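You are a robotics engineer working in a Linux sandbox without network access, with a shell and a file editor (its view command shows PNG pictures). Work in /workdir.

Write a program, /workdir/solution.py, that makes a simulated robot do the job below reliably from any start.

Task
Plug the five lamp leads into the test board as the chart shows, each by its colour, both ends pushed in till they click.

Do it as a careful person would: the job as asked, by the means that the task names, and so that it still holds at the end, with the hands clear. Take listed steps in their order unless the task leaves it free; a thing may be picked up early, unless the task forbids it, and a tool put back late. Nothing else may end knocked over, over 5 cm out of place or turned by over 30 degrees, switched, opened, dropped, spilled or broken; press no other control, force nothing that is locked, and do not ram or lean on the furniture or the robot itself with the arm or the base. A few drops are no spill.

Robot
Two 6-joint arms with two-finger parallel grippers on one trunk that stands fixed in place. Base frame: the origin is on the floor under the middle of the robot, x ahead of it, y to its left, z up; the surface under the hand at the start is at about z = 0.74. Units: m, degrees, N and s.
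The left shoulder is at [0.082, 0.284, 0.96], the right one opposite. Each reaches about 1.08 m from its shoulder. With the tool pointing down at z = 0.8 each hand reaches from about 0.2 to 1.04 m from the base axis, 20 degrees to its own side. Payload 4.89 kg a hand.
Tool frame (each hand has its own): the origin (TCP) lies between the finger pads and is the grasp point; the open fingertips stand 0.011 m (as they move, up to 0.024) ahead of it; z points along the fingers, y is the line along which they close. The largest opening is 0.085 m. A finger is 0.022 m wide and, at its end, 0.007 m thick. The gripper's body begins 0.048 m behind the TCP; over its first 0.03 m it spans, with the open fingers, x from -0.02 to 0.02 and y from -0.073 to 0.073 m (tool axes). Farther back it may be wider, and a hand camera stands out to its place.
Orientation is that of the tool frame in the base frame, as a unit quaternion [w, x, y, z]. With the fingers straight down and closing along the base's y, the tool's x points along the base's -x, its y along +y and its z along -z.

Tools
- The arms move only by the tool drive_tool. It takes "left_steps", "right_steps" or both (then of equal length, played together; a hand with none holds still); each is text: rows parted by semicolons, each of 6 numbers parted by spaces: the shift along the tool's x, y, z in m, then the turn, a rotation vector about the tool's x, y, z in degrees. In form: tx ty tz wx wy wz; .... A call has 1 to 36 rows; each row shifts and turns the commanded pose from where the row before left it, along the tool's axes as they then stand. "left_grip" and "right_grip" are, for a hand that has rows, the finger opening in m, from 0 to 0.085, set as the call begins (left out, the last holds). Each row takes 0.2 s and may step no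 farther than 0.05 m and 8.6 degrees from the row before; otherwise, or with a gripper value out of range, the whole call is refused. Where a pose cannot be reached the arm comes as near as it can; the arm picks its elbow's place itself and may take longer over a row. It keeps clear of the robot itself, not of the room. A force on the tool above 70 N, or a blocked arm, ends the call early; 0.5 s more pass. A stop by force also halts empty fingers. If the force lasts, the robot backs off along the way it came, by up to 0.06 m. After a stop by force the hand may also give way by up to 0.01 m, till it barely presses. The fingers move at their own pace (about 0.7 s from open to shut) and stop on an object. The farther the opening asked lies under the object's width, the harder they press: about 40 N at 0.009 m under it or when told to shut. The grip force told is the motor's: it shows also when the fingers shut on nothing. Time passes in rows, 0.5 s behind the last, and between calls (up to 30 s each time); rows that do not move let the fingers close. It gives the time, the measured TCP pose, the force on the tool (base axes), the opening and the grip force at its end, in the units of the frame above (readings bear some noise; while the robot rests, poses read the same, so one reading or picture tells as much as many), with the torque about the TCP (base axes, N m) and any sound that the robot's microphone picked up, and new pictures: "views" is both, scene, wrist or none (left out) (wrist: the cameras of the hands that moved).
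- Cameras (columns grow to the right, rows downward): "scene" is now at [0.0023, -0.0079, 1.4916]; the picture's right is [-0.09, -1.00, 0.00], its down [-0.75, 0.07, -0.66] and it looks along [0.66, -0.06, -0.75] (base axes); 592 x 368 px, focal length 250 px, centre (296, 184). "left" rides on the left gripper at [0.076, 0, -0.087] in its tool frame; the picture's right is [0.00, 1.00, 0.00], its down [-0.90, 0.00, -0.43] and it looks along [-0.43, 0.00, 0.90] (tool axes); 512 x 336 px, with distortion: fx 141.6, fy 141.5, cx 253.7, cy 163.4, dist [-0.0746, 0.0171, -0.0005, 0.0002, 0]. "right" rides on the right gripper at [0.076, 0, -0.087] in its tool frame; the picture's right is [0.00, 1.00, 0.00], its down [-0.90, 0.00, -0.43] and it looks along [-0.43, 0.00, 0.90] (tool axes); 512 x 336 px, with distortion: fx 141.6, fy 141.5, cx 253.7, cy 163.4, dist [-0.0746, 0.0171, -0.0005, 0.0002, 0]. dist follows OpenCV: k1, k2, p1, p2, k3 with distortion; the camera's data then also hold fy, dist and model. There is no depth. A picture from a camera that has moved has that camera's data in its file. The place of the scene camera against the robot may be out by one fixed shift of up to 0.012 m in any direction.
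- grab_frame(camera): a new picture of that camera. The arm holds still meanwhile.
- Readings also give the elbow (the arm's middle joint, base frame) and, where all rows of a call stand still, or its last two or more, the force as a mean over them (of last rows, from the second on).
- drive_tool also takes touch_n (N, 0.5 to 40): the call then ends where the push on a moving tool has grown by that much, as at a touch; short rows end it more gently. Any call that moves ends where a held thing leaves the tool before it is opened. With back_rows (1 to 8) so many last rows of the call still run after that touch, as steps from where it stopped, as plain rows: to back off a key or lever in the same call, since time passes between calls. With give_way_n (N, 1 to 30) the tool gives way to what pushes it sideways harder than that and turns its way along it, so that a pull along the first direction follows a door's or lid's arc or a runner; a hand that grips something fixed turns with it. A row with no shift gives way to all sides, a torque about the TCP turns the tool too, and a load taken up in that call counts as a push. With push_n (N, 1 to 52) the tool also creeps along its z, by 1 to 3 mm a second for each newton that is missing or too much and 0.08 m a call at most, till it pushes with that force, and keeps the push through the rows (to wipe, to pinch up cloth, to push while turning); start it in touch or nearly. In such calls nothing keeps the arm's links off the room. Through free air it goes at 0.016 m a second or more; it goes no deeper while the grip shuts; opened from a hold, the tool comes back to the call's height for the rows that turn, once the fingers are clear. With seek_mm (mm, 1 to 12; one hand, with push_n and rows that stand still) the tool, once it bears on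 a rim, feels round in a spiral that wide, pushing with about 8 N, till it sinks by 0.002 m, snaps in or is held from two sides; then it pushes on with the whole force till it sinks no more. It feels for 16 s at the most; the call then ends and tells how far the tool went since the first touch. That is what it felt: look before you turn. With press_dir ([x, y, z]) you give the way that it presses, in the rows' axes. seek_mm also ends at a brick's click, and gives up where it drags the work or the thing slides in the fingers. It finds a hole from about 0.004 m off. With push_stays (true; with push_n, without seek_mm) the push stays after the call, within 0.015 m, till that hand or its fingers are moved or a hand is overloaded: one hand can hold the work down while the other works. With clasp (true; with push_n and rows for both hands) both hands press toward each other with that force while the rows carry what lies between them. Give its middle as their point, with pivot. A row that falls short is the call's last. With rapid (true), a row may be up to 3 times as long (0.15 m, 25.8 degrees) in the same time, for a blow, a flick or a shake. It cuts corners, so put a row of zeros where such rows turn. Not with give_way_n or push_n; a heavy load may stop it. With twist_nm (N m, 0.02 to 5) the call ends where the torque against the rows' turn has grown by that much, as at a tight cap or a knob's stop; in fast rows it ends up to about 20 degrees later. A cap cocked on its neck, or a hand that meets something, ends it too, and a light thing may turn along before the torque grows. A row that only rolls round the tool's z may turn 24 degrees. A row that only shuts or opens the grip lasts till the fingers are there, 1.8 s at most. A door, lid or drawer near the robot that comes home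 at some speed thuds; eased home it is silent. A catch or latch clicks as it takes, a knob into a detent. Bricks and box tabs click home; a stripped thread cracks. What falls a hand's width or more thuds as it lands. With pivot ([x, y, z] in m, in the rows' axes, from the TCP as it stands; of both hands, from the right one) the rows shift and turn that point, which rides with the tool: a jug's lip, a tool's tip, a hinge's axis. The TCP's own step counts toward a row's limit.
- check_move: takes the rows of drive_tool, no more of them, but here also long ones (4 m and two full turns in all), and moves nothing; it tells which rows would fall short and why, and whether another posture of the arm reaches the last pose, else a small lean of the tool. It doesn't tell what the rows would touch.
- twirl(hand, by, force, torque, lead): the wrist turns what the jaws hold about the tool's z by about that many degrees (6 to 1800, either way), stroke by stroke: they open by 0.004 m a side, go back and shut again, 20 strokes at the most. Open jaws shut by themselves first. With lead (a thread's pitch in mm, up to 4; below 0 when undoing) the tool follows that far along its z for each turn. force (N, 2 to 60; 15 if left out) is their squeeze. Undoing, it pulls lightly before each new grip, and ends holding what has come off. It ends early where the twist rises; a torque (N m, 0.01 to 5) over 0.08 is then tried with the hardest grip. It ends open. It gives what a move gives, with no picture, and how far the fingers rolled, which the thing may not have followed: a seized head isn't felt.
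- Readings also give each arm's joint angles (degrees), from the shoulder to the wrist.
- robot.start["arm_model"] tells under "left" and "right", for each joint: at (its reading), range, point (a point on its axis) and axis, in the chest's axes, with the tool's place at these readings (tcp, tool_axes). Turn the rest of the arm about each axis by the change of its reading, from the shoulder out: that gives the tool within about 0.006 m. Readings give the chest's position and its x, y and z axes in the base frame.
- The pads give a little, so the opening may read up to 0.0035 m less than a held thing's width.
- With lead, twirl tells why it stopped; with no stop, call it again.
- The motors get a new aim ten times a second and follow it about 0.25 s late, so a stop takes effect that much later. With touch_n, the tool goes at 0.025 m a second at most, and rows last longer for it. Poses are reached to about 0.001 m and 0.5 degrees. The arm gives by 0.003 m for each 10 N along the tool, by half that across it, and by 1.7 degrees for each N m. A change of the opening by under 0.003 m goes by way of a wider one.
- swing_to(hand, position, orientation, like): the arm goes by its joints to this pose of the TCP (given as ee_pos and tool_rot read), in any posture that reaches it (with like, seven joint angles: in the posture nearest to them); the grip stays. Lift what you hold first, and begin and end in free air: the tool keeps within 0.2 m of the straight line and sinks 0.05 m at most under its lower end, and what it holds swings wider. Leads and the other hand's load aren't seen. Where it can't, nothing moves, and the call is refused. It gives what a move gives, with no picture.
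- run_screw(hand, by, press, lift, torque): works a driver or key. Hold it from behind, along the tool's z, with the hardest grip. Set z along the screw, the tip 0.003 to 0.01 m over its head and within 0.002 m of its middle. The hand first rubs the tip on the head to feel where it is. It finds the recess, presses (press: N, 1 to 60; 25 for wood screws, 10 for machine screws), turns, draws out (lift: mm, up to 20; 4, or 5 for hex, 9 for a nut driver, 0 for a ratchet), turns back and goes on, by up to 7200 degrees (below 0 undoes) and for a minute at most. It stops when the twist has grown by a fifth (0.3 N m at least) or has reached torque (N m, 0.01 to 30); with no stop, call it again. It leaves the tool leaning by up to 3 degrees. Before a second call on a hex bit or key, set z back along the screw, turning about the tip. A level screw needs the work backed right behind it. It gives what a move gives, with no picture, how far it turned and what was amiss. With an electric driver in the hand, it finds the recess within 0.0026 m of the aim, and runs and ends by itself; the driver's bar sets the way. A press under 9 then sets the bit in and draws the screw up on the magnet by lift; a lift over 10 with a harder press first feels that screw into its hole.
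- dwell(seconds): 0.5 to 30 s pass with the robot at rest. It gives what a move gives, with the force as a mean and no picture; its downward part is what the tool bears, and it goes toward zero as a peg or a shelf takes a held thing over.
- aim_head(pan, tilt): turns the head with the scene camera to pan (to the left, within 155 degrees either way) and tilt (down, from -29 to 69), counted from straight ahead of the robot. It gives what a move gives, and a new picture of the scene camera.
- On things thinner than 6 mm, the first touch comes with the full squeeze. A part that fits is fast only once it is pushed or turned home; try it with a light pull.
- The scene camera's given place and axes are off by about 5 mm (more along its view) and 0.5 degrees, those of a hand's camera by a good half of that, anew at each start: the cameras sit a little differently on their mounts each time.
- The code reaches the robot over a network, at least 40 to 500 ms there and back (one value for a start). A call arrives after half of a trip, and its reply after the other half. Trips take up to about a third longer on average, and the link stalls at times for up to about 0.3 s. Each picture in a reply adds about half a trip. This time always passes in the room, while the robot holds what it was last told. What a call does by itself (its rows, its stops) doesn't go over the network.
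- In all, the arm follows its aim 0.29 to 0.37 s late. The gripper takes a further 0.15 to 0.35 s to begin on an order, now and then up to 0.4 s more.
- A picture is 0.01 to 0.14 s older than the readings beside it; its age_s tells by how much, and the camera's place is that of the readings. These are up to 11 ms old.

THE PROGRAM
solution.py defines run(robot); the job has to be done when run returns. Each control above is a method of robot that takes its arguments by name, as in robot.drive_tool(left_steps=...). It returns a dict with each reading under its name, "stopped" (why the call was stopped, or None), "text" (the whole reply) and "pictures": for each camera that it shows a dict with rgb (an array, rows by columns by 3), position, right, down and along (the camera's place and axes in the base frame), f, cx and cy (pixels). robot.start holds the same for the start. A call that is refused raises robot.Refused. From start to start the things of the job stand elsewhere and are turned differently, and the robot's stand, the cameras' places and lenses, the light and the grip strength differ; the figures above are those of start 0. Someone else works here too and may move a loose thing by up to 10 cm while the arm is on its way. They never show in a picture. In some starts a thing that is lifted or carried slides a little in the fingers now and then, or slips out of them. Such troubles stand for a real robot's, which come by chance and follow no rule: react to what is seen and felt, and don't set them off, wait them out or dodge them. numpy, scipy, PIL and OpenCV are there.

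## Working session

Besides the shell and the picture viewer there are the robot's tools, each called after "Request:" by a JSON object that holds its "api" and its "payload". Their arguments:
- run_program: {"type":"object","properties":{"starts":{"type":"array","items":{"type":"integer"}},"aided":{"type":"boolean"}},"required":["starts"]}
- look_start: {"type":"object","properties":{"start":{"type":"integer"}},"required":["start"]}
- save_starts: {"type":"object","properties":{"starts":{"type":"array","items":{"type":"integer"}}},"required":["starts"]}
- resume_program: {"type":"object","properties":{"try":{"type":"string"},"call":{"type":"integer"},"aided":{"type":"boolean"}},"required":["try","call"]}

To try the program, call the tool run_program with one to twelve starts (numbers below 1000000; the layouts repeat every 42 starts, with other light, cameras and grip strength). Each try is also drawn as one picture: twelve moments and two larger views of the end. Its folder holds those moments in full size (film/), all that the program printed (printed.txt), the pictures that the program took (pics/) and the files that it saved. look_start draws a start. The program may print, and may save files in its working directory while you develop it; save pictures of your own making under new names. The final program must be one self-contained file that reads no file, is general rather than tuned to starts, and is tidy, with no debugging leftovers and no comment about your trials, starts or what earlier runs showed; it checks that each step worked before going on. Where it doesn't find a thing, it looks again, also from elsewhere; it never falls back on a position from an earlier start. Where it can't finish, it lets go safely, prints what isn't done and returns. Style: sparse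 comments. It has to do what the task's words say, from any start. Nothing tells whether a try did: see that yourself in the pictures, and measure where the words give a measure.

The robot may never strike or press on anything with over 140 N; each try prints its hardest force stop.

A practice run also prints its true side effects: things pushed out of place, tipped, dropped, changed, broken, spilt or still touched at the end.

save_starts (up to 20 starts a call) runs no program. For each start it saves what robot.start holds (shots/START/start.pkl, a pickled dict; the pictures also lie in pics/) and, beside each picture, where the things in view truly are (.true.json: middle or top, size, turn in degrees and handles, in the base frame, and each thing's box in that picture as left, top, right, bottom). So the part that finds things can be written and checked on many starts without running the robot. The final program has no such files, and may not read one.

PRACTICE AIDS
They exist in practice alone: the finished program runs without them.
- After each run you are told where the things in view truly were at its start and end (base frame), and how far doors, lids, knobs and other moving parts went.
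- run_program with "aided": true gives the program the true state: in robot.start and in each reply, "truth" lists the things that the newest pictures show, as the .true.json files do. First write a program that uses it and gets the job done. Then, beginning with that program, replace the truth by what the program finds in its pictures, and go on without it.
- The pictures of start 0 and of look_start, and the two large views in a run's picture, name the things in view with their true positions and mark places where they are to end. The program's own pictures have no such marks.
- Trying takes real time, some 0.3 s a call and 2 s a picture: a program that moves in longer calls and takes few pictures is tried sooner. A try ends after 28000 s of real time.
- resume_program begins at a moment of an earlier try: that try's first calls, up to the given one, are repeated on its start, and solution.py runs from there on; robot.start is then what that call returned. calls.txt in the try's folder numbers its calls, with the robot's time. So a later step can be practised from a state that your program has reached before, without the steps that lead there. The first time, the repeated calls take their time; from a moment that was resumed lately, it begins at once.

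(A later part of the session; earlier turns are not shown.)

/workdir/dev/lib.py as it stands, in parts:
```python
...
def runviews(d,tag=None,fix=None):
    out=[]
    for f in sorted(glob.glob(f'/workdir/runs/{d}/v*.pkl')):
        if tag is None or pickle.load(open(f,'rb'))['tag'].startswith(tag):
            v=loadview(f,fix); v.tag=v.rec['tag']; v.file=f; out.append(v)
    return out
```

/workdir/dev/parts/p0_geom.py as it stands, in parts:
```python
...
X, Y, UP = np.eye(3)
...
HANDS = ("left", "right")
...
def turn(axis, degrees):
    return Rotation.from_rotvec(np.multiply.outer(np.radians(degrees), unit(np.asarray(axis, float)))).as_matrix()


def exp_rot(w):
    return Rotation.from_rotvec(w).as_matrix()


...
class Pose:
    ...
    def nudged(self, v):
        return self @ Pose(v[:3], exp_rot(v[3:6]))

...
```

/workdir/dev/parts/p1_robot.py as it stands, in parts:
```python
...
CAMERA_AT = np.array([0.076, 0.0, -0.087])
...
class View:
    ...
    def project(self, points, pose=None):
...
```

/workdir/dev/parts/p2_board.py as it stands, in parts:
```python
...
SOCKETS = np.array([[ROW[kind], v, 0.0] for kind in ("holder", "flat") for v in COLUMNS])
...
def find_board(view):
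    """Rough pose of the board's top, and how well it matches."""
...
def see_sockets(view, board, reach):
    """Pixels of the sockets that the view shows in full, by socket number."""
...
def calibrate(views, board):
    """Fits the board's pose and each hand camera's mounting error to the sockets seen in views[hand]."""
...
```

```bash
cd /workdir/dev; cat > t4.py <<'E'
from lib import *
for d in ('008_start0','008_start12'):
    vs=runviews(d,'cal'); b,_=find_board(runviews(d,'scene')[0])
    views={h:[v for v in vs if v.hand==h] for h in HANDS}
    B,fix,res,n=calibrate(views,b)
    for h in HANDS:
        seen=[]
        for v in views[h]:
            v.pose=v.given.nudged(fix[v.hand]); f=see_sockets(v,B,0.003); P=SOCKETS[list(f)]; px=np.array(list(f.values())); seen.append((v,P,px))
        allv=[v for v in runviews(d) if v.hand==h]
        A=np.concatenate([np.c_[v.tool.R,np.eye(3)] for v in allv]); y=np.concatenate([v.given.p-v.tool.p for v in allv])
        s=np.linalg.lstsq(A,y,rcond=None)[0]; print(h,'mount,base shift',s.round(4),(A@s-y).std().round(5))
        def err(x,mode):
            A=Pose(x[:3],turn(UP,x[3])@exp_rot([x[10],x[11],0])); o=[]
            for v,P,px in seen:
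                f0,c0=v.f.copy(),v.c.copy(); v.f=f0*(1+x[12]); v.c=c0+x[13:15]
                G=v.given if mode==0 else Pose(v.tool@CAMERA_AT,v.given.R)
                o.append((v.project(A@P,G.nudged(x[4:10]))-px).ravel()); v.f,v.c=f0,c0
            return np.concatenate(o)
        x0=np.r_[B.p,0,fix[h],np.zeros(5)]
        for mode in (0,1):
          for m in (10,12,15):
            r=least_squares(lambda y:err(np.r_[y,x0[m:]],mode),x0[:m],x_scale='jac'); print(' ',mode,m,r.fun.std().round(3),r.x[:4].round(4),(r.x[4:]*1000).round(1))
E
python3 t4.py
```

```text
left mount,base shift [ 0.0762  0.     -0.0865 -0.0009 -0.0006 -0.0001] 0.00019
  0 10 0.139 [ 0.629  -0.0307  0.7795 -0.0586] [-0.2  2.8  1.7 -7.9 -1.7  5.4]
  0 12 0.136 [ 0.629  -0.0308  0.7794 -0.0469] [-0.1  2.8  1.7 -7.6 -1.7  5.1  0.5 -1.5]
  0 15 0.111 [ 0.6289 -0.0307  0.7795 -0.1246] [-5.000e-01  2.500e+00  1.800e+00 -4.800e+00 -3.900e+00  6.400e+00
 -2.000e-01 -1.000e+00  3.000e-01 -5.814e+02 -6.630e+02]
  1 10 0.182 [ 0.6299 -0.0302  0.7798  0.0068] [ 0.   2.4  1.9 -8.  -2.1  4.3]
  1 12 0.181 [ 0.6299 -0.0302  0.7798  0.0178] [ 0.1  2.5  1.9 -7.9 -2.4  4.   0.8 -0.4]
  1 15 0.139 [ 0.6299 -0.0301  0.7798 -0.0885] [-4.000e-01  2.100e+00  1.800e+00 -4.000e+00 -5.400e+00  5.800e+00
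 -2.000e-01  1.000e-01  2.100e+00 -8.399e+02 -8.871e+02]
right mount,base shift [ 0.0762  0.0001 -0.0867  0.001  -0.0003 -0.0013] 0.00017
  0 10 0.105 [ 0.631  -0.0305  0.7785  0.0232] [-0.4  1.5 -3.8 -0.4  5.1 -4.4]
  0 12 0.104 [ 0.631  -0.0305  0.7784  0.0303] [-0.4  1.5 -3.8 -0.4  5.1 -4.5  0.6 -0.4]
  0 15 0.075 [ 0.631  -0.0305  0.7784 -0.0071] [-8.000e-01  1.400e+00 -3.900e+00 -0.000e+00  2.500e+00 -3.700e+00
 -2.000e-01 -5.000e-01  8.000e-01 -6.886e+02 -1.689e+02]
  1 10 0.141 [ 0.63   -0.0302  0.7798 -0.0897] [-0.3  1.3 -3.8 -0.1  5.  -1.9]
  1 12 0.14 [ 0.63   -0.0303  0.7798 -0.0812] [-0.4  1.3 -3.8 -0.1  5.  -2.1  0.7 -0.7]
  1 15 0.112 [ 0.63   -0.0302  0.7797 -0.1087] [-7.000e-01  1.200e+00 -4.400e+00 -1.000e+00  1.500e+00 -1.500e+00
 -2.000e-01 -9.000e-01  3.400e+00 -8.452e+02  7.480e+01]
left mount,base shift [ 0.0763  0.     -0.0866 -0.0003  0.0006 -0.0002] 0.00017
  0 10 0.106 [ 0.7795  0.0203  0.7796 -0.0258] [-0.9 -2.1  4.8 -1.4  3.6 -0.3]
  0 12 0.105 [ 0.7795  0.0204  0.7796 -0.0147] [-0.9 -2.1  4.8 -1.4  3.7 -0.5 -0.4  0.5]
  0 15 0.083 [ 0.7795  0.0204  0.7796 -0.0368] [-1.2000e+00 -2.5000e+00  5.5000e+00  3.1000e+00  2.5000e+00 -1.0000e-01
 -3.0000e-01  1.0000e+00 -3.4000e+00 -4.3990e+02 -1.0118e+03]
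  1 10 0.137 [ 0.7799  0.0198  0.7797 -0.2475] [-0.7 -2.6  5.1 -1.4  2.3  3.4]
  1 12 0.136 [ 0.7799  0.0198  0.7797 -0.2382] [-0.7 -2.6  5.1 -1.2  2.4  3.2 -0.6  0. ]
  1 15 0.115 [ 0.7799  0.0198  0.7798 -0.2437] [-1.0000e+00 -3.1000e+00  5.6000e+00  4.3000e+00  1.1000e+00  3.4000e+00
 -4.0000e-01  1.0000e+00 -2.1000e+00 -4.2040e+02 -1.2507e+03]
right mount,base shift [ 0.0764  0.0001 -0.0867 -0.0004 -0.0007 -0.0009] 0.00019
  0 10 0.101 [0.7798 0.019  0.7791 0.0386] [ 0.1 -3.8  0.3 -6.9 -0.2  1.1]
  0 12 0.099 [0.7798 0.019  0.7791 0.0387] [ 0.1 -3.9  0.3 -7.  -0.3  1.   0.3  1. ]
  0 15 0.07 [ 0.7798  0.019   0.7791 -0.0581] [-3.000e-01 -4.100e+00  3.000e-01 -4.900e+00 -2.700e+00  2.700e+00
  5.000e-01 -7.000e-01  6.000e-01 -6.444e+02 -4.836e+02]
  1 10 0.111 [0.7801 0.0197 0.7801 0.2514] [-0.1 -4.2  0.3 -6.8  1.3 -2.5]
  1 12 0.109 [0.7801 0.0197 0.7802 0.2891] [-0.1 -4.2  0.3 -6.8  1.7 -3.1 -0.6  1.3]
  1 15 0.085 [0.7801 0.0197 0.7801 0.2197] [-5.000e-01 -4.400e+00  1.000e-01 -4.400e+00 -3.000e-01 -1.900e+00
 -4.000e-01 -3.000e-01  1.700e+00 -5.571e+02 -5.446e+02]
```

```bash
cd /workdir; ls; ls dev dev/parts runs; wc -l dev/parts/*.py dev/*.py; cat dev/parts/p0_geom.py dev/parts/p1_robot.py
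```

```text
dev
pics
runs
shots
solution.py
start0
dev:
base.py
cam.py
e1.py
e2.py
e3.py
e4.py
e5.py
kin0.py
lib.py
m.png
m1.py
m2.png
m2.py
m3.py
m4.py
mont.py
parts
rec.py
show.py
stats.py
t1.py
t2.py
t3.py
t4.py
t5.py
t6.py
x0.py

dev/parts:
p0_geom.py
p1_robot.py
p2_board.py
p3_plugs.py
p4_arm.py

runs:
005_start0
006_start0
007_start0
008_start0
008_start12
008_start14
009_start0
  113 dev/parts/p0_geom.py
  133 dev/parts/p1_robot.py
  146 dev/parts/p2_board.py
    3 dev/parts/p3_plugs.py
  204 dev/parts/p4_arm.py
   41 dev/base.py
   30 dev/cam.py
   13 dev/e1.py
   32 dev/e2.py
   22 dev/e3.py
   35 dev/e4.py
   14 dev/e5.py
   33 dev/kin0.py
   25 dev/lib.py
    9 dev/m1.py
    8 dev/m2.py
    6 dev/m3.py
   17 dev/m4.py
   10 dev/mont.py
   21 dev/rec.py
   16 dev/show.py
   15 dev/stats.py
    5 dev/t1.py
   18 dev/t2.py
   15 dev/t3.py
   23 dev/t4.py
    5 dev/t5.py
    7 dev/t6.py
   30 dev/x0.py
 1049 total
"""Plugs the five lamp leads into the test board as the chart shows."""
import itertools

import cv2
import numpy as np
from scipy import ndimage as ndi
from scipy.optimize import least_squares, linear_sum_assignment
from scipy.spatial.transform import Rotation

X, Y, UP = np.eye(3)
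DOWN = np.diag([-1.0, 1.0, -1.0])
HANDS = ("left", "right")
SIDE = {"left": 1.0, "right": -1.0}
COLOURS = ("red", "yellow", "green", "blue", "black")


# ---------------------------------------------------------------- geometry

def norm(v):
    return np.linalg.norm(v, axis=-1)


def unit(v):
    return v / np.maximum(norm(v), 1e-12)[..., None]


def turn(axis, degrees):
    return Rotation.from_rotvec(np.multiply.outer(np.radians(degrees), unit(np.asarray(axis, float)))).as_matrix()


def exp_rot(w):
    return Rotation.from_rotvec(w).as_matrix()


def log_rot(R):
    return Rotation.from_matrix(R).as_rotvec()


def frame(z, x):
    """Axes with the given z and with x as near as possible to the given x."""
    z = unit(np.asarray(z, float))
    x = unit(x - z * np.sum(x * z, -1)[..., None])
    return np.stack([x, np.cross(z, x), z + 0 * x], -1)


def heading(degrees):
    a = np.radians(degrees)
    return np.stack([np.cos(a), np.sin(a), 0 * a], -1)


def azimuth(v):
    return np.degrees(np.arctan2(v[..., 1], v[..., 0]))


def wrap(degrees):
    return (degrees + 180.0) % 360.0 - 180.0


def level(v):
    return v * [1.0, 1.0, 0.0]


def grid(*axes):
    return np.stack(np.meshgrid(*axes, indexing="ij"), -1).reshape(-1, len(axes))


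class Pose:
    def __init__(self, p, R):
        self.p, self.R = np.asarray(p, float), np.asarray(R, float)

    def __matmul__(self, other):
        if isinstance(other, Pose):
            return Pose(self.p + self.R @ other.p, self.R @ other.R)
        return np.asarray(other, float) @ self.R.T + self.p

    def inv(self):
        return Pose(-self.R.T @ self.p, self.R.T)

    def local(self, points):
        return (points - self.p) @ self.R

    def moved(self, shift):
        return Pose(self.p + shift, self.R)

    def nudged(self, v):
        return self @ Pose(v[:3], exp_rot(v[3:6]))

    def toward(self, other, share):
        return Pose(self.p + share * (other.p - self.p), self.R @ exp_rot(share * log_rot(self.R.T @ other.R)))

    def gap(self, other):
        return norm(other.p - self.p), np.degrees(norm(log_rot(self.R.T @ other.R)))


def box_distance(points, half):
    d = np.abs(points) - half
    return norm(np.maximum(d, 0)) + np.minimum(d.max(-1), 0)


def climb(score, seeds, spread, rounds, keep=12, tries=25, shrink=0.75):
    """Annealed random search from the best seeds: returns the last points and their scores, best first."""
    rng = np.random.default_rng(0)
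    points, values = seeds, score(seeds)
    for i in range(rounds + 1):
        order = np.argsort(-values)[:keep]
        points, values = points[order], values[order]
        if i < rounds:
            new = np.repeat(points, tries, 0)
            new = new + rng.normal(size=new.shape) * spread * shrink ** i * rng.uniform(0.3, 1.3, (len(new), 1))
            points, values = np.r_[points, new], np.r_[values, score(new)]
    return points, values


# ---------------------------------------------------------------- the robot's body

FINGER_HALF = 0.011
CAMERA_AT = np.array([0.076, 0.0, -0.087])
CAMERA_TILT = 25.5


def finger_reach(gap):
    return 0.0246 - 1.85 * gap ** 2 + 0.02 * min(gap, 0.085 - gap)


def hand_boxes(gap):
    """Boxes (low corner, high corner) in the tool frame that enclose the hand."""
    g, tip = gap / 2, finger_reach(gap)
    boxes = [((-0.02, -0.036, -0.10), (0.02, 0.036, -0.049)),
             ((-0.055, -0.018, -0.12), (-0.03, 0.018, -0.082)),
             ((0.062, -0.018, -0.113), (0.093, 0.018, -0.092)),
             ((0.062, -0.018, -0.095), (0.084, 0.018, -0.081))]
    for x, y0, y1, z0, z1 in ((FINGER_HALF, g, g + 0.0075, tip - 0.038, tip),
                              (FINGER_HALF, g, g + 0.014, tip - 0.044, tip - 0.007),
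                              (0.014, g - 0.001, g + 0.034, tip - 0.06, tip - 0.043),
                              (0.019, min(g, 0.012 + g / 3), 0.05 + g * 0.6, tip - 0.08, tip - 0.06),
                              (0.02, min(g, 0.012), 0.064 + g * 0.22, -0.08, tip - 0.08)):
        boxes += [((-x, y0, z0), (x, y1, z1)), ((-x, -y1, z0), (x, -y0, z1))]
    return np.array(boxes)


def box_corners(low, high):
    return grid(*zip(low, high))


class Kinematics:
    """Closed-form inverse kinematics of one arm, with its wrist the way round it starts."""

    def __init__(self, model, chest, side):
        points, axes = np.array(model["point"]) + chest, np.array(model["axis"])
        self.side, self.base, across = side, points[0], axes[1]
        self.upper = norm(np.cross(points[3] - points[1], across))
        self.fore = norm(np.cross(points[4] - points[3], across))
        self.offset = (points[5] - points[0]) @ across
        self.link = (points[6] - points[5]) @ axes[5] * side
        self.hand = norm(np.array(model["tcp"]) + chest - points[5] - axes[5] * side * self.link)
        self.limits = np.array(model["range"])[[0, 1, 3, 4, 5, 6]]

    def solve(self, p, R):
        """Joint angles, how far they are from their limits, and balls (centres, radii) round the links."""
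        z = R[..., 2]
        wrist = p - self.hand * z
        r = wrist - self.base
        swing = azimuth(r) - np.degrees(np.arcsin(np.clip(self.offset / norm(level(r)), -1, 1)))
        ahead = heading(swing)
        across = np.cross(UP, ahead)
        link = unit(np.cross(z, across))
        a, b = np.sum((r - self.link * link) * ahead, -1), (r - self.link * link)[..., 2]
        bend = np.arccos(np.clip((a * a + b * b - self.upper ** 2 - self.fore ** 2) / (2 * self.upper * self.fore), -1, 1))
        lean = np.arctan2(a, b) - np.arctan2(self.fore * np.sin(bend), self.upper + self.fore * np.cos(bend))
        pitch = np.degrees(lean + bend - np.arctan2(np.sum(link * ahead, -1), link[..., 2])) + 90
        middle = self.limits[3].mean()
        yaw = np.degrees(np.arccos(np.clip(-self.side * np.sum(z * across, -1), -1, 1)))
        roll = self.side * np.degrees(np.arctan2(-np.sum(R[..., 1] * link, -1), -np.sum(R[..., 0] * link, -1)))
        joints = np.stack([-self.side * swing, np.degrees(lean), np.degrees(bend), wrap(pitch - middle) + middle, yaw, roll], -1)
        room = np.minimum(joints - self.limits[:, 0], self.limits[:, 1] - joints).min(-1)
        room = np.minimum(room, np.minimum(np.degrees(bend) - 14, np.minimum(yaw, 180 - yaw) - 22))
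        elbow = self.base + self.upper * (np.sin(lean)[..., None] * ahead + np.cos(lean)[..., None] * UP)
        knee = wrist - self.link * link
        end = knee - self.offset * across
        balls = [(p - d * z, 0.041) for d in (0.13, 0.155, 0.18, 0.21)]
        balls += [(wrist, 0.047), (wrist - 0.022 * z, 0.044), (wrist - 0.05 * link, 0.043), (knee, 0.047),
                  (knee - 0.022 * link, 0.044), ((knee + end) / 2, 0.043), (end, 0.047), (end - 0.02 * self.side * -across, 0.044)]
        balls += [(end + s * (elbow - end), 0.045) for s in (0.15, 0.3, 0.5, 0.75)] + [(elbow, 0.065)]
        return joints, room, np.stack([c for c, _ in balls], -2), np.array([radius for _, radius in balls])

    def forward(self, joints):
        swing, lean, bend, pitch, yaw, roll = np.radians(joints)
        ahead = heading(-self.side * np.degrees(swing))
        across = np.cross(UP, ahead)
        along = lambda angle: np.sin(angle) * ahead + np.cos(angle) * UP
        link = along(lean + bend - pitch + np.pi / 2)
        wrist = self.base + self.upper * along(lean) + self.fore * along(lean + bend) + self.offset * across + self.link * link
        z = np.sin(yaw) * np.cross(across, link) - self.side * np.cos(yaw) * across
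        return Pose(wrist + self.hand * z, frame(z, self.side * np.sin(roll) * np.cross(z, link) - np.cos(roll) * link))

    def sweep(self, start, goal):
        """Poses between two poses with all joints turning evenly."""
        a, b = self.solve(*stack([start, goal]))[0]
        n = int(np.ceil(max(np.abs(b - a).max() / 7.5, start.gap(goal)[0] / 0.036, start.gap(goal)[1] / 7, 1)))
        return [self.forward(a + (b - a) * i / n) for i in range(1, n)] + [goal]


class View:
    """A picture with its camera."""

    def __init__(self, picture, fix=None, tool=None, gap=None):
        self.rgb = np.asarray(picture["rgb"], np.float32)
        axes = np.array([picture["right"], picture["down"], picture["along"]], float).T
        self.given = Pose(picture["position"], Rotation.from_matrix(axes).as_matrix())
        self.pose = self.given if fix is None else self.given.nudged(fix)
        self.f = np.array([picture["f"], picture.get("fy", picture["f"])], float)
        self.c = np.array([picture["cx"], picture["cy"]], float)
        self.dist = np.array(picture.get("dist", np.zeros(5)), float)
        self.tool, self.gap = tool, gap
        self.free = np.ones(self.rgb.shape[:2], np.float32)
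        if tool is not None:
            self.mask_hand()

    def mask_hand(self):
        boxes = hand_boxes(self.gap)
        for low, high in [boxes[0], ((-0.04, -0.04, -0.2), (0.03, 0.04, -0.095)), *boxes[4:]]:
            points = grid(*(np.linspace(a, b, 4) for a, b in zip(low, high)))
            hull = cv2.convexHull(np.clip(self.project(self.tool @ points), -2000, 2000).astype(np.float32))
            cv2.fillConvexPoly(self.free, np.round(hull * 8).astype(np.int32), 0.0, shift=3)

    def project(self, points, pose=None):
        q = (pose or self.pose).local(points)
        xy = q[..., :2] / np.maximum(q[..., 2:], 1e-3)
        x, y = xy[..., 0], xy[..., 1]
        r = np.minimum(x * x + y * y, 6.0)
        k1, k2, p1, p2, k3 = self.dist
        g = 1 + r * (k1 + r * (k2 + r * k3))
        bent = np.stack([x * g + 2 * p1 * x * y + p2 * (r + 2 * x * x), y * g + p1 * (r + 2 * y * y) + 2 * p2 * x * y], -1)
        return bent * self.f + self.c

    def rays(self, pixels):
        K = np.array([[self.f[0], 0, self.c[0]], [0, self.f[1], self.c[1]], [0, 0, 1]])
        xy = cv2.undistortPointsIter(np.asarray(pixels, float).reshape(-1, 1, 2), K, self.dist, None, None, (3, 30, 1e-8))[:, 0]
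        return unit(np.c_[xy, np.ones(len(xy))] @ self.pose.R.T)

    def sample(self, image, points, smooth=cv2.INTER_LINEAR):
        """The image at where a 2-D array of points in the room is seen."""
        uv = self.project(points).astype(np.float32)
        return cv2.remap(image, uv[..., 0], uv[..., 1], smooth, borderValue=0)
```

```bash
cd /workdir; cat dev/parts/p2_board.py dev/parts/p3_plugs.py dev/parts/p4_arm.py
```

```text
# ---------------------------------------------------------------- board and chart

TABLE_Z = 0.74
BOARD_HALF = np.array([0.10, 0.16])
BOARD_HEIGHT = 0.04
ROW = {"holder": 0.06, "flat": -0.044}
COLUMNS = np.array([0.12, 0.06, 0.0, -0.06, -0.12])
SOCKETS = np.array([[ROW[kind], v, 0.0] for kind in ("holder", "flat") for v in COLUMNS])


def plane(pose, us, vs):
    u, v = np.meshgrid(us, vs, indexing="ij")
    return pose @ np.stack([u, v, 0 * u], -1)


def bezel(kind, u, v):
    """Signed distance from the outline of a socket's dark surround."""
    if kind == "holder":
        return np.hypot(u, v) - 0.015
    return np.maximum(np.abs(u) - 0.01, np.abs(v) - 0.015)


def board_print(u, v):
    """How dark the board's top is expected to be, from 0 to 1."""
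    dark = 0.0
    for column in COLUMNS:
        w = v - column
        for kind in ROW:
            dark = np.maximum(dark, bezel(kind, u - ROW[kind], w) < 0)
        dark = np.maximum(dark, 0.6 * ((np.abs(u + 0.080) < 0.013) & (np.abs(w) < 0.007)))
        dark = np.maximum(dark, 0.6 * ((np.abs(u - 0.031) < 0.008) & (np.abs(w) < 0.018)))
    return np.maximum(dark, 0.3 * ((np.abs(u - 0.002) < 0.005) & (np.abs(v) < 0.095)))


def find_board(view):
    """Rough pose of the board's top, and how well it matches."""
    res = 0.004
    xs, ys = np.arange(0.25, 1.2, res), np.arange(-0.6, 0.6, res)
    grey = view.sample(view.rgb.mean(2), plane(Pose([0, 0, TABLE_Z + BOARD_HEIGHT], np.eye(3)), xs, ys))
    du, dv = np.meshgrid(np.arange(-28, 29) * res, np.arange(-42, 43) * res, indexing="ij")
    best = (-1.0, None)
    for yaw in np.arange(-40, 40.1, 1.5):
        c, s = np.cos(np.radians(yaw)), np.sin(np.radians(yaw))
        model = cv2.GaussianBlur(1 - board_print(c * du + s * dv, c * dv - s * du).astype(np.float32), (0, 0), 1.0)
        match = cv2.matchTemplate(grey, model, cv2.TM_CCOEFF_NORMED)
        i, j = np.unravel_index(np.argmax(match), match.shape)
        if match[i, j] > best[0]:
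            best = (match[i, j], Pose([xs[i + 28], ys[j + 42], TABLE_Z + BOARD_HEIGHT], turn(UP, yaw)))
    return best[1], best[0]


def see_sockets(view, board, reach):
    """Pixels of the sockets that the view shows in full, by socket number."""
    res, half = 0.0005, 38
    n = half + int(reach / res)
    steps = np.arange(-n, n + 1) * res
    u, v = np.meshgrid(steps[n - half:n + half + 1], steps[n - half:n + half + 1], indexing="ij")
    grey, found = view.rgb.mean(2), {}
    for k, centre in enumerate(SOCKETS):
        edge = bezel("holder" if k < 5 else "flat", u, v)
        at = Pose(board @ centre, board.R)
        points = plane(at, steps, steps)
        model = np.tanh(edge / 0.001).astype(np.float32)
        ring = ((edge > -0.004) & (edge < 0.0035)).astype(np.float32)
        match = np.nan_to_num(cv2.matchTemplate(view.sample(grey, points, cv2.INTER_CUBIC), model, cv2.TM_CCOEFF_NORMED, mask=ring),
                              nan=0, posinf=0, neginf=0)
        i, j = np.unravel_index(np.argmax(match), match.shape)
        if match[i, j] < 0.85 or min(i, j) == 0 or max(i, j) == len(match) - 1:
            continue
        if view.sample(view.free, points[i:i + 2 * half, j:j + 2 * half]).min() < 0.5:
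            continue
        peak = [0.5 * (m[0] - m[2]) / (m[0] - 2 * m[1] + m[2]) for m in (match[i - 1:i + 2, j], match[i, j - 1:j + 2])]
        found[k] = view.project(at @ [(i + peak[0] + half - n) * res, (j + peak[1] + half - n) * res, 0])
    return found


def calibrate(views, board):
    """Fits the board's pose and each hand camera's mounting error to the sockets seen in views[hand]."""
    x = np.r_[board.p, azimuth(board.R[:, 0]), np.zeros(12)]
    fixes = lambda x: {"left": x[4:10], "right": x[10:16]}
    for reach in (0.022, 0.008, 0.003):
        seen = []
        for hand in views:
            for view in views[hand]:
                view.pose = view.given.nudged(fixes(x)[hand])
                found = see_sockets(view, Pose(x[:3], turn(UP, x[3])), reach)
                if found:
                    seen.append((hand, view, SOCKETS[list(found)], np.array(list(found.values()))))

        def errors(x):
            at = Pose(x[:3], turn(UP, x[3]))
            misses = [(view.project(at @ points, view.given.nudged(fixes(x)[hand])) - pixels).ravel()
                      for hand, view, points, pixels in seen]
            return np.concatenate(misses + [x[4:] * np.tile([20, 20, 20, 10, 10, 10], 2)])

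        fit = least_squares(errors, x, loss="soft_l1", f_scale=0.3, x_scale="jac")
        x = fit.x
    counts = [sum(len(points) for h, _, points, _ in seen if h == hand) for hand in views]
    return Pose(x[:3], turn(UP, x[3])), fixes(x), np.median(np.abs(fit.fun)), min(counts)


CHART_SIZE = np.array([0.297, 0.42])
CHART_LEAN = 28.0
CHART_COLUMNS = 0.0745 * np.array([2.0, 1.0, 0.0, -1.0, -2.0])
CHART_ROW = {"holder": 0.205, "flat": 0.091}


def chart_pose(x):
    """The sheet's frame: origin in the middle of its foot, x up the sheet, y to the left."""
    return Pose([x[0], x[1], TABLE_Z], turn(UP, x[2]) @ turn(Y, CHART_LEAN - 90))


def chart_print(u, v):
    dark = 0.3 * ((np.abs(u - 0.018) < 0.005) | (np.abs(u - 0.274) < 0.007)) * (np.abs(v) < 0.18)
    dark = np.maximum(dark, 0.15 * (np.abs(u - 0.15) < 0.035) * (np.abs(v) < 0.15))
    for column in CHART_COLUMNS:
        w = np.abs(v - column)
        dark = np.maximum(dark, np.hypot(u - CHART_ROW["holder"], w) < 0.0155)
        for row, height, width, ink in ((0.236, 0.009, 0.023, 0.55), (CHART_ROW["flat"], 0.004, 0.017, 0.8), (0.055, 0.015, 0.008, 0.6)):
            dark = np.maximum(dark, ink * ((np.abs(u - row) < height) & (w < width)))
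    return dark


def find_chart(views, seeds):
    """The chart's place (x, y, turn) and how well it matches."""
    u, v = np.meshgrid(np.arange(0.002, 0.295, 0.002), np.arange(-0.2, 0.201, 0.002), indexing="ij")
    model = ndi.gaussian_filter(chart_print(u, v), 2.0)[3::6, 4::6].ravel()
    sheet = np.stack([u, v, 0 * u], -1)[3::6, 4::6].reshape(-1, 3) @ turn(Y, CHART_LEAN - 90).T
    blurs = [0.003 * view.f[0] / norm(chart_pose(seeds.mean(0)).p - view.pose.p) for view in views]
    inks = [-cv2.GaussianBlur(view.rgb.min(2), (0, 0), blur) for view, blur in zip(views, blurs)]

    def score(xs):
        if len(xs) > 2000:
            return np.r_[score(xs[:2000]), score(xs[2000:])]
        points = sheet @ turn(UP, -xs[:, 2]) + np.c_[xs[:, :2], np.full(len(xs), TABLE_Z)][:, None]
        total = 0
        for view, ink in zip(views, inks):
            a, w = view.sample(ink, points), view.sample(view.free, points) + 1e-6
            a, b = [k - (k * w).sum(1, keepdims=True) / w.sum(1, keepdims=True) for k in (a, model)]
            total += (a * b * w).sum(1) / np.sqrt((a * a * w).sum(1) * (b * b * w).sum(1) + 1e-9) * np.sqrt(w.mean(1))
        return total / len(views)

    places, scores = climb(score, seeds, np.array([0.008, 0.008, 3.0]), 10, keep=20, tries=10)
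    return places[0], scores[0]


# ---------------------------------------------------------------- plugs
PLUG_HALF = {"holder": np.array([0.0095, 0.0095, 0.012]), "flat": np.array([0.0075, 0.011, 0.012])}
NOSE = {"holder": 0.012, "flat": 0.010}
# ---------------------------------------------------------------- the room and the arms

class Setback(Exception):
    """A step that did not work out; looking again and choosing anew may mend it."""


class Room:
    """What the arms have to keep clear of."""

    def __init__(self):
        self.board = self.chart = None
        self.table = TABLE_Z
        self.plugs = {}
        self.seated = set()
        self.wires = {}

    def boxes(self, skip=()):
        """Pose, half size and margin of each obstacle."""
        out = [(Pose([0.04, 0, 0.4], np.eye(3)), (0.14, 0.55, 0.40), 0.02), (Pose([-0.02, 0, 1.2], np.eye(3)), (0.09, 0.09, 0.4), 0.02)]
        if self.board is not None:
            out.append((self.board.moved(-UP * BOARD_HEIGHT / 2), (*BOARD_HALF, BOARD_HEIGHT / 2), 0.001))
        if self.chart is not None:
            out.append((self.chart @ Pose([CHART_SIZE[0] / 2, 0, -0.05], np.eye(3)), (*CHART_SIZE / 2, 0.05), 0.008))
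        return out + [(pose.moved(-0.003 * pose.R[:, 2]), PLUG_HALF[key[1]] + [0, 0, 0.003], 0.001)
                      for key, pose in self.plugs.items() if key not in skip]

    def distance(self, points, skip=()):
        out = points[..., 2] - self.table
        for pose, half, margin in self.boxes(skip):
            near = np.abs(points[..., 2] - pose.p[2]) < np.abs(pose.R[2]) @ half + 0.1
            out[near] = np.minimum(out[near], box_distance(pose.local(points[near]), half) - margin)
        return out

    def wire_points(self, skip=()):
        return np.concatenate([np.zeros((0, 3))] + [w for colour, w in self.wires.items() if colour not in skip])


def hand_points(gap):
    """Points on the hand's outside, each with the margin that it needs."""
    points, margins = [], []
    for k, (low, high) in enumerate(hand_boxes(gap)):
        finger = 4 <= k < 8
        counts = np.ceil((high - low) / (0.011 if finger else 0.019)).astype(int) + 1
        index = grid(*map(np.arange, counts))
        index = index[((index == 0) | (index == counts - 1)).any(1)]
        points.append(low + index / (counts - 1) * (high - low))
        margins.append(np.full(len(index), 0.0 if finger else 0.003))
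    return np.concatenate(points), np.concatenate(margins)


def stack(poses):
    return np.array([pose.p for pose in poses]), np.array([pose.R for pose in poses])


def subdivide(start, poses, step, spin):
    out = []
    for pose in poses:
        distance, angle = start.gap(pose)
        n = max(1, int(np.ceil(distance / step)), int(np.ceil(angle / spin)))
        out += [start.toward(pose, (i + 1) / n) for i in range(n)]
        start = pose
    return out


LOOK_TURNS = np.array([turn(UP, yaw) @ turn(heading(way), tilt) @ DOWN for yaw in range(-150, 151, 30)
                       for way, tilt in [(0, 0)] + [(w, t) for t in (15, 30, 45) for w in range(0, 360, 45)]])
SIGHT = turn(Y, 10 - CAMERA_TILT) @ UP


class Arm:
    def __init__(self, robot, name, room, readings):
        self.robot, self.name, self.room, self.readings = robot, name, room, readings
        self.kinematics = Kinematics(robot.start["arm_model"][name], np.array(robot.start["chest position"]), SIDE[name])
        self.aim = self.pose
        self.fix = None
        self.other = None

    def read(self, what):
        return self.readings[f"{self.name}_{what}"]

    @property
    def pose(self):
        w, x, y, z = self.read("tool_rot")
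        return Pose(self.read("ee_pos"), Rotation.from_quat([x, y, z, w]).as_matrix())

    @property
    def gap(self):
        return self.read("finger_gap")

    @property
    def joints(self):
        return np.array(self.read("joint angles"))[[0, 1, 3, 4, 5, 6]]

    def check(self, p, R, gap, skip=()):
        """For many poses: the joint angles, their distance from the limits, and the clearance from the room."""
        joints, room, centres, radii = self.kinematics.solve(p, R)
        clear = np.full(len(p), -1.0)
        ok = np.flatnonzero(room > 0)
        clear[ok] = (self.room.distance(centres[ok], skip) - radii - 0.008).min(1)
        _, _, others, sizes = self.kinematics_of_other()
        apart = norm(centres[ok][:, :, None] - others) - radii[:, None] - sizes - 0.04
        clear[ok] = np.minimum(clear[ok], apart.min((1, 2)))
        ok = np.flatnonzero(clear > -0.02)
        points, margins = hand_points(gap)
        points = points @ R[ok].transpose(0, 2, 1) + p[ok][:, None]
        clear[ok] = np.minimum(clear[ok], (self.room.distance(points, skip) - margins).min(1))
        return joints, room, clear

    def kinematics_of_other(self):
        pose = self.other.pose
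        joints, room, centres, radii = self.other.kinematics.solve(pose.p, pose.R)
        return joints, room, np.r_[centres, [pose @ [0, 0, -0.06]]], np.r_[radii, 0.1]

    def wire_distance(self, p, R, gap, wires):
        """For many poses, how far each of the wire points is from the hand."""
        local = (wires - p[:, None]) @ R
        out = np.minimum(box_distance(local - [0, 0, -0.2], (0.03, 0.03, 0.1)) - 0.01, 1.0)
        near = norm(local - [0, 0, -0.05]) < 0.16
        for low, high in hand_boxes(gap):
            out[near] = np.minimum(out[near], box_distance(local[near] - (low + high) / 2, (high - low) / 2))
        return out

    def passable(self, start, poses, gap, margin=0.0, skip=(), wires=None):
        """Whether the straight ways through the poses can be followed; the margin is eased at both ends."""
        p, R = stack([start] + subdivide(start, poses, 0.015, 8))
        joints, room, clear = self.check(p, R, gap, skip)
        if room[1:].min() < min(2, room[0] - 0.5) or np.abs(np.diff(joints, axis=0)).max() > 35:
            return False
        gone, left = norm(p - p[0]), norm(p - p[-1])
        needed = lambda d, wanted: np.minimum(wanted, np.minimum(d[0] - 0.0005 + 0.15 * gone, max(d[-1], 0) - 0.0005 + 0.15 * left))
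        if (clear < needed(clear, margin)).any():
            return False
        if wires is not None and len(wires):
            apart = self.wire_distance(p, R, gap, wires).min(1)
            return not (apart < needed(apart, 0.02) - 0.004).any()
        return True

    def route(self, goal, gap, start=None, skip=(), floor=0.0):
        """Poses that lead to the goal through free air, crossing no lower than floor, or None."""
        start = start or self.aim
        wires = self.room.wire_points()
        lift = lambda pose, z: Pose([*pose.p[:2], max(z, pose.p[2])], pose.R)
        top = max(start.p[2], goal.p[2], floor)
        heights = [top] + [z for z in self.room.table + np.array([0.12, 0.2, 0.3, 0.38]) if z > top + 0.02]
        ways = [] if floor else [[goal], self.kinematics.sweep(start, goal)]
        for z, back in itertools.product(heights, (0.0, 0.1)):
            a, b = (lift(pose.moved(-back * pose.R[:, 2]), z) for pose in (start, goal))
            ways += [[a, b, goal], [a, *self.kinematics.sweep(a, b), goal]]
        for soft in (wires, None):
            for way in ways:
                if self.passable(start, way, gap, 0.015, skip, soft):
                    return way
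        return None

    def drive(self, poses, grip=None, step=0.04, spin=8.0, rest=1, **options):
        """Goes straight through the poses and returns the last reply."""
        path = subdivide(self.aim, poses, step, spin)
        path += [path[-1] if path else self.aim] * rest
        if grip is not None:
            options[self.name + "_grip"] = grip
        while path:
            part, path = path[:36], path[36:]
            rows = [a.inv() @ b for a, b in zip([self.aim] + part, part)]
            options[self.name + "_steps"] = "; ".join(" ".join(f"{v:.6f}" for v in (*row.p, *np.degrees(log_rot(row.R)))) for row in rows)
            reply = self.robot.drive_tool(**options)
            self.readings.update(reply)
            self.aim = part[-1]
            distance, angle = self.aim.gap(self.pose)
            if reply["stopped"] or distance > 0.012 or angle > 4:
                self.aim = self.pose
                return dict(reply, stopped=reply["stopped"] or "fell short")
        return reply

    def go(self, poses, **options):
        stopped = self.drive(poses, **options)["stopped"]
        if stopped:
            raise Setback(f"the {self.name} arm was stopped: {stopped}")

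    def travel(self, goal, grip=None, **options):
        way = self.route(goal, max(self.gap, grip or 0), **options)
        if way is None:
            raise Setback(f"no free way for the {self.name} arm")
        self.go(way, grip=grip, rest=2)

    def look(self):
        return View(self.robot.grab_frame(camera=self.name)["pictures"][self.name], self.fix, self.pose, self.gap)

    def viewpoints(self, target, distance, gap):
        """Reachable poses with the target in the clear part of the picture: places, turns, lines of sight, joints."""
        sight = LOOK_TURNS @ SIGHT
        p = target - distance * sight - LOOK_TURNS @ CAMERA_AT
        joints, room, clear = self.check(p, LOOK_TURNS, gap)
        ok = (room > 6) & (clear > 0.015)
        wires = self.room.wire_points()
        if len(wires):
            ok &= self.wire_distance(p, LOOK_TURNS, gap, wires).min(1) > 0.02
        return p[ok], LOOK_TURNS[ok], sight[ok], joints[ok]

    def park(self, grip=None):
        home = Pose([0.42, 0.66 * SIDE[self.name], self.room.table + 0.36], DOWN)
        if self.aim.gap(home)[0] > 0.01:
            self.travel(home, grip)
```

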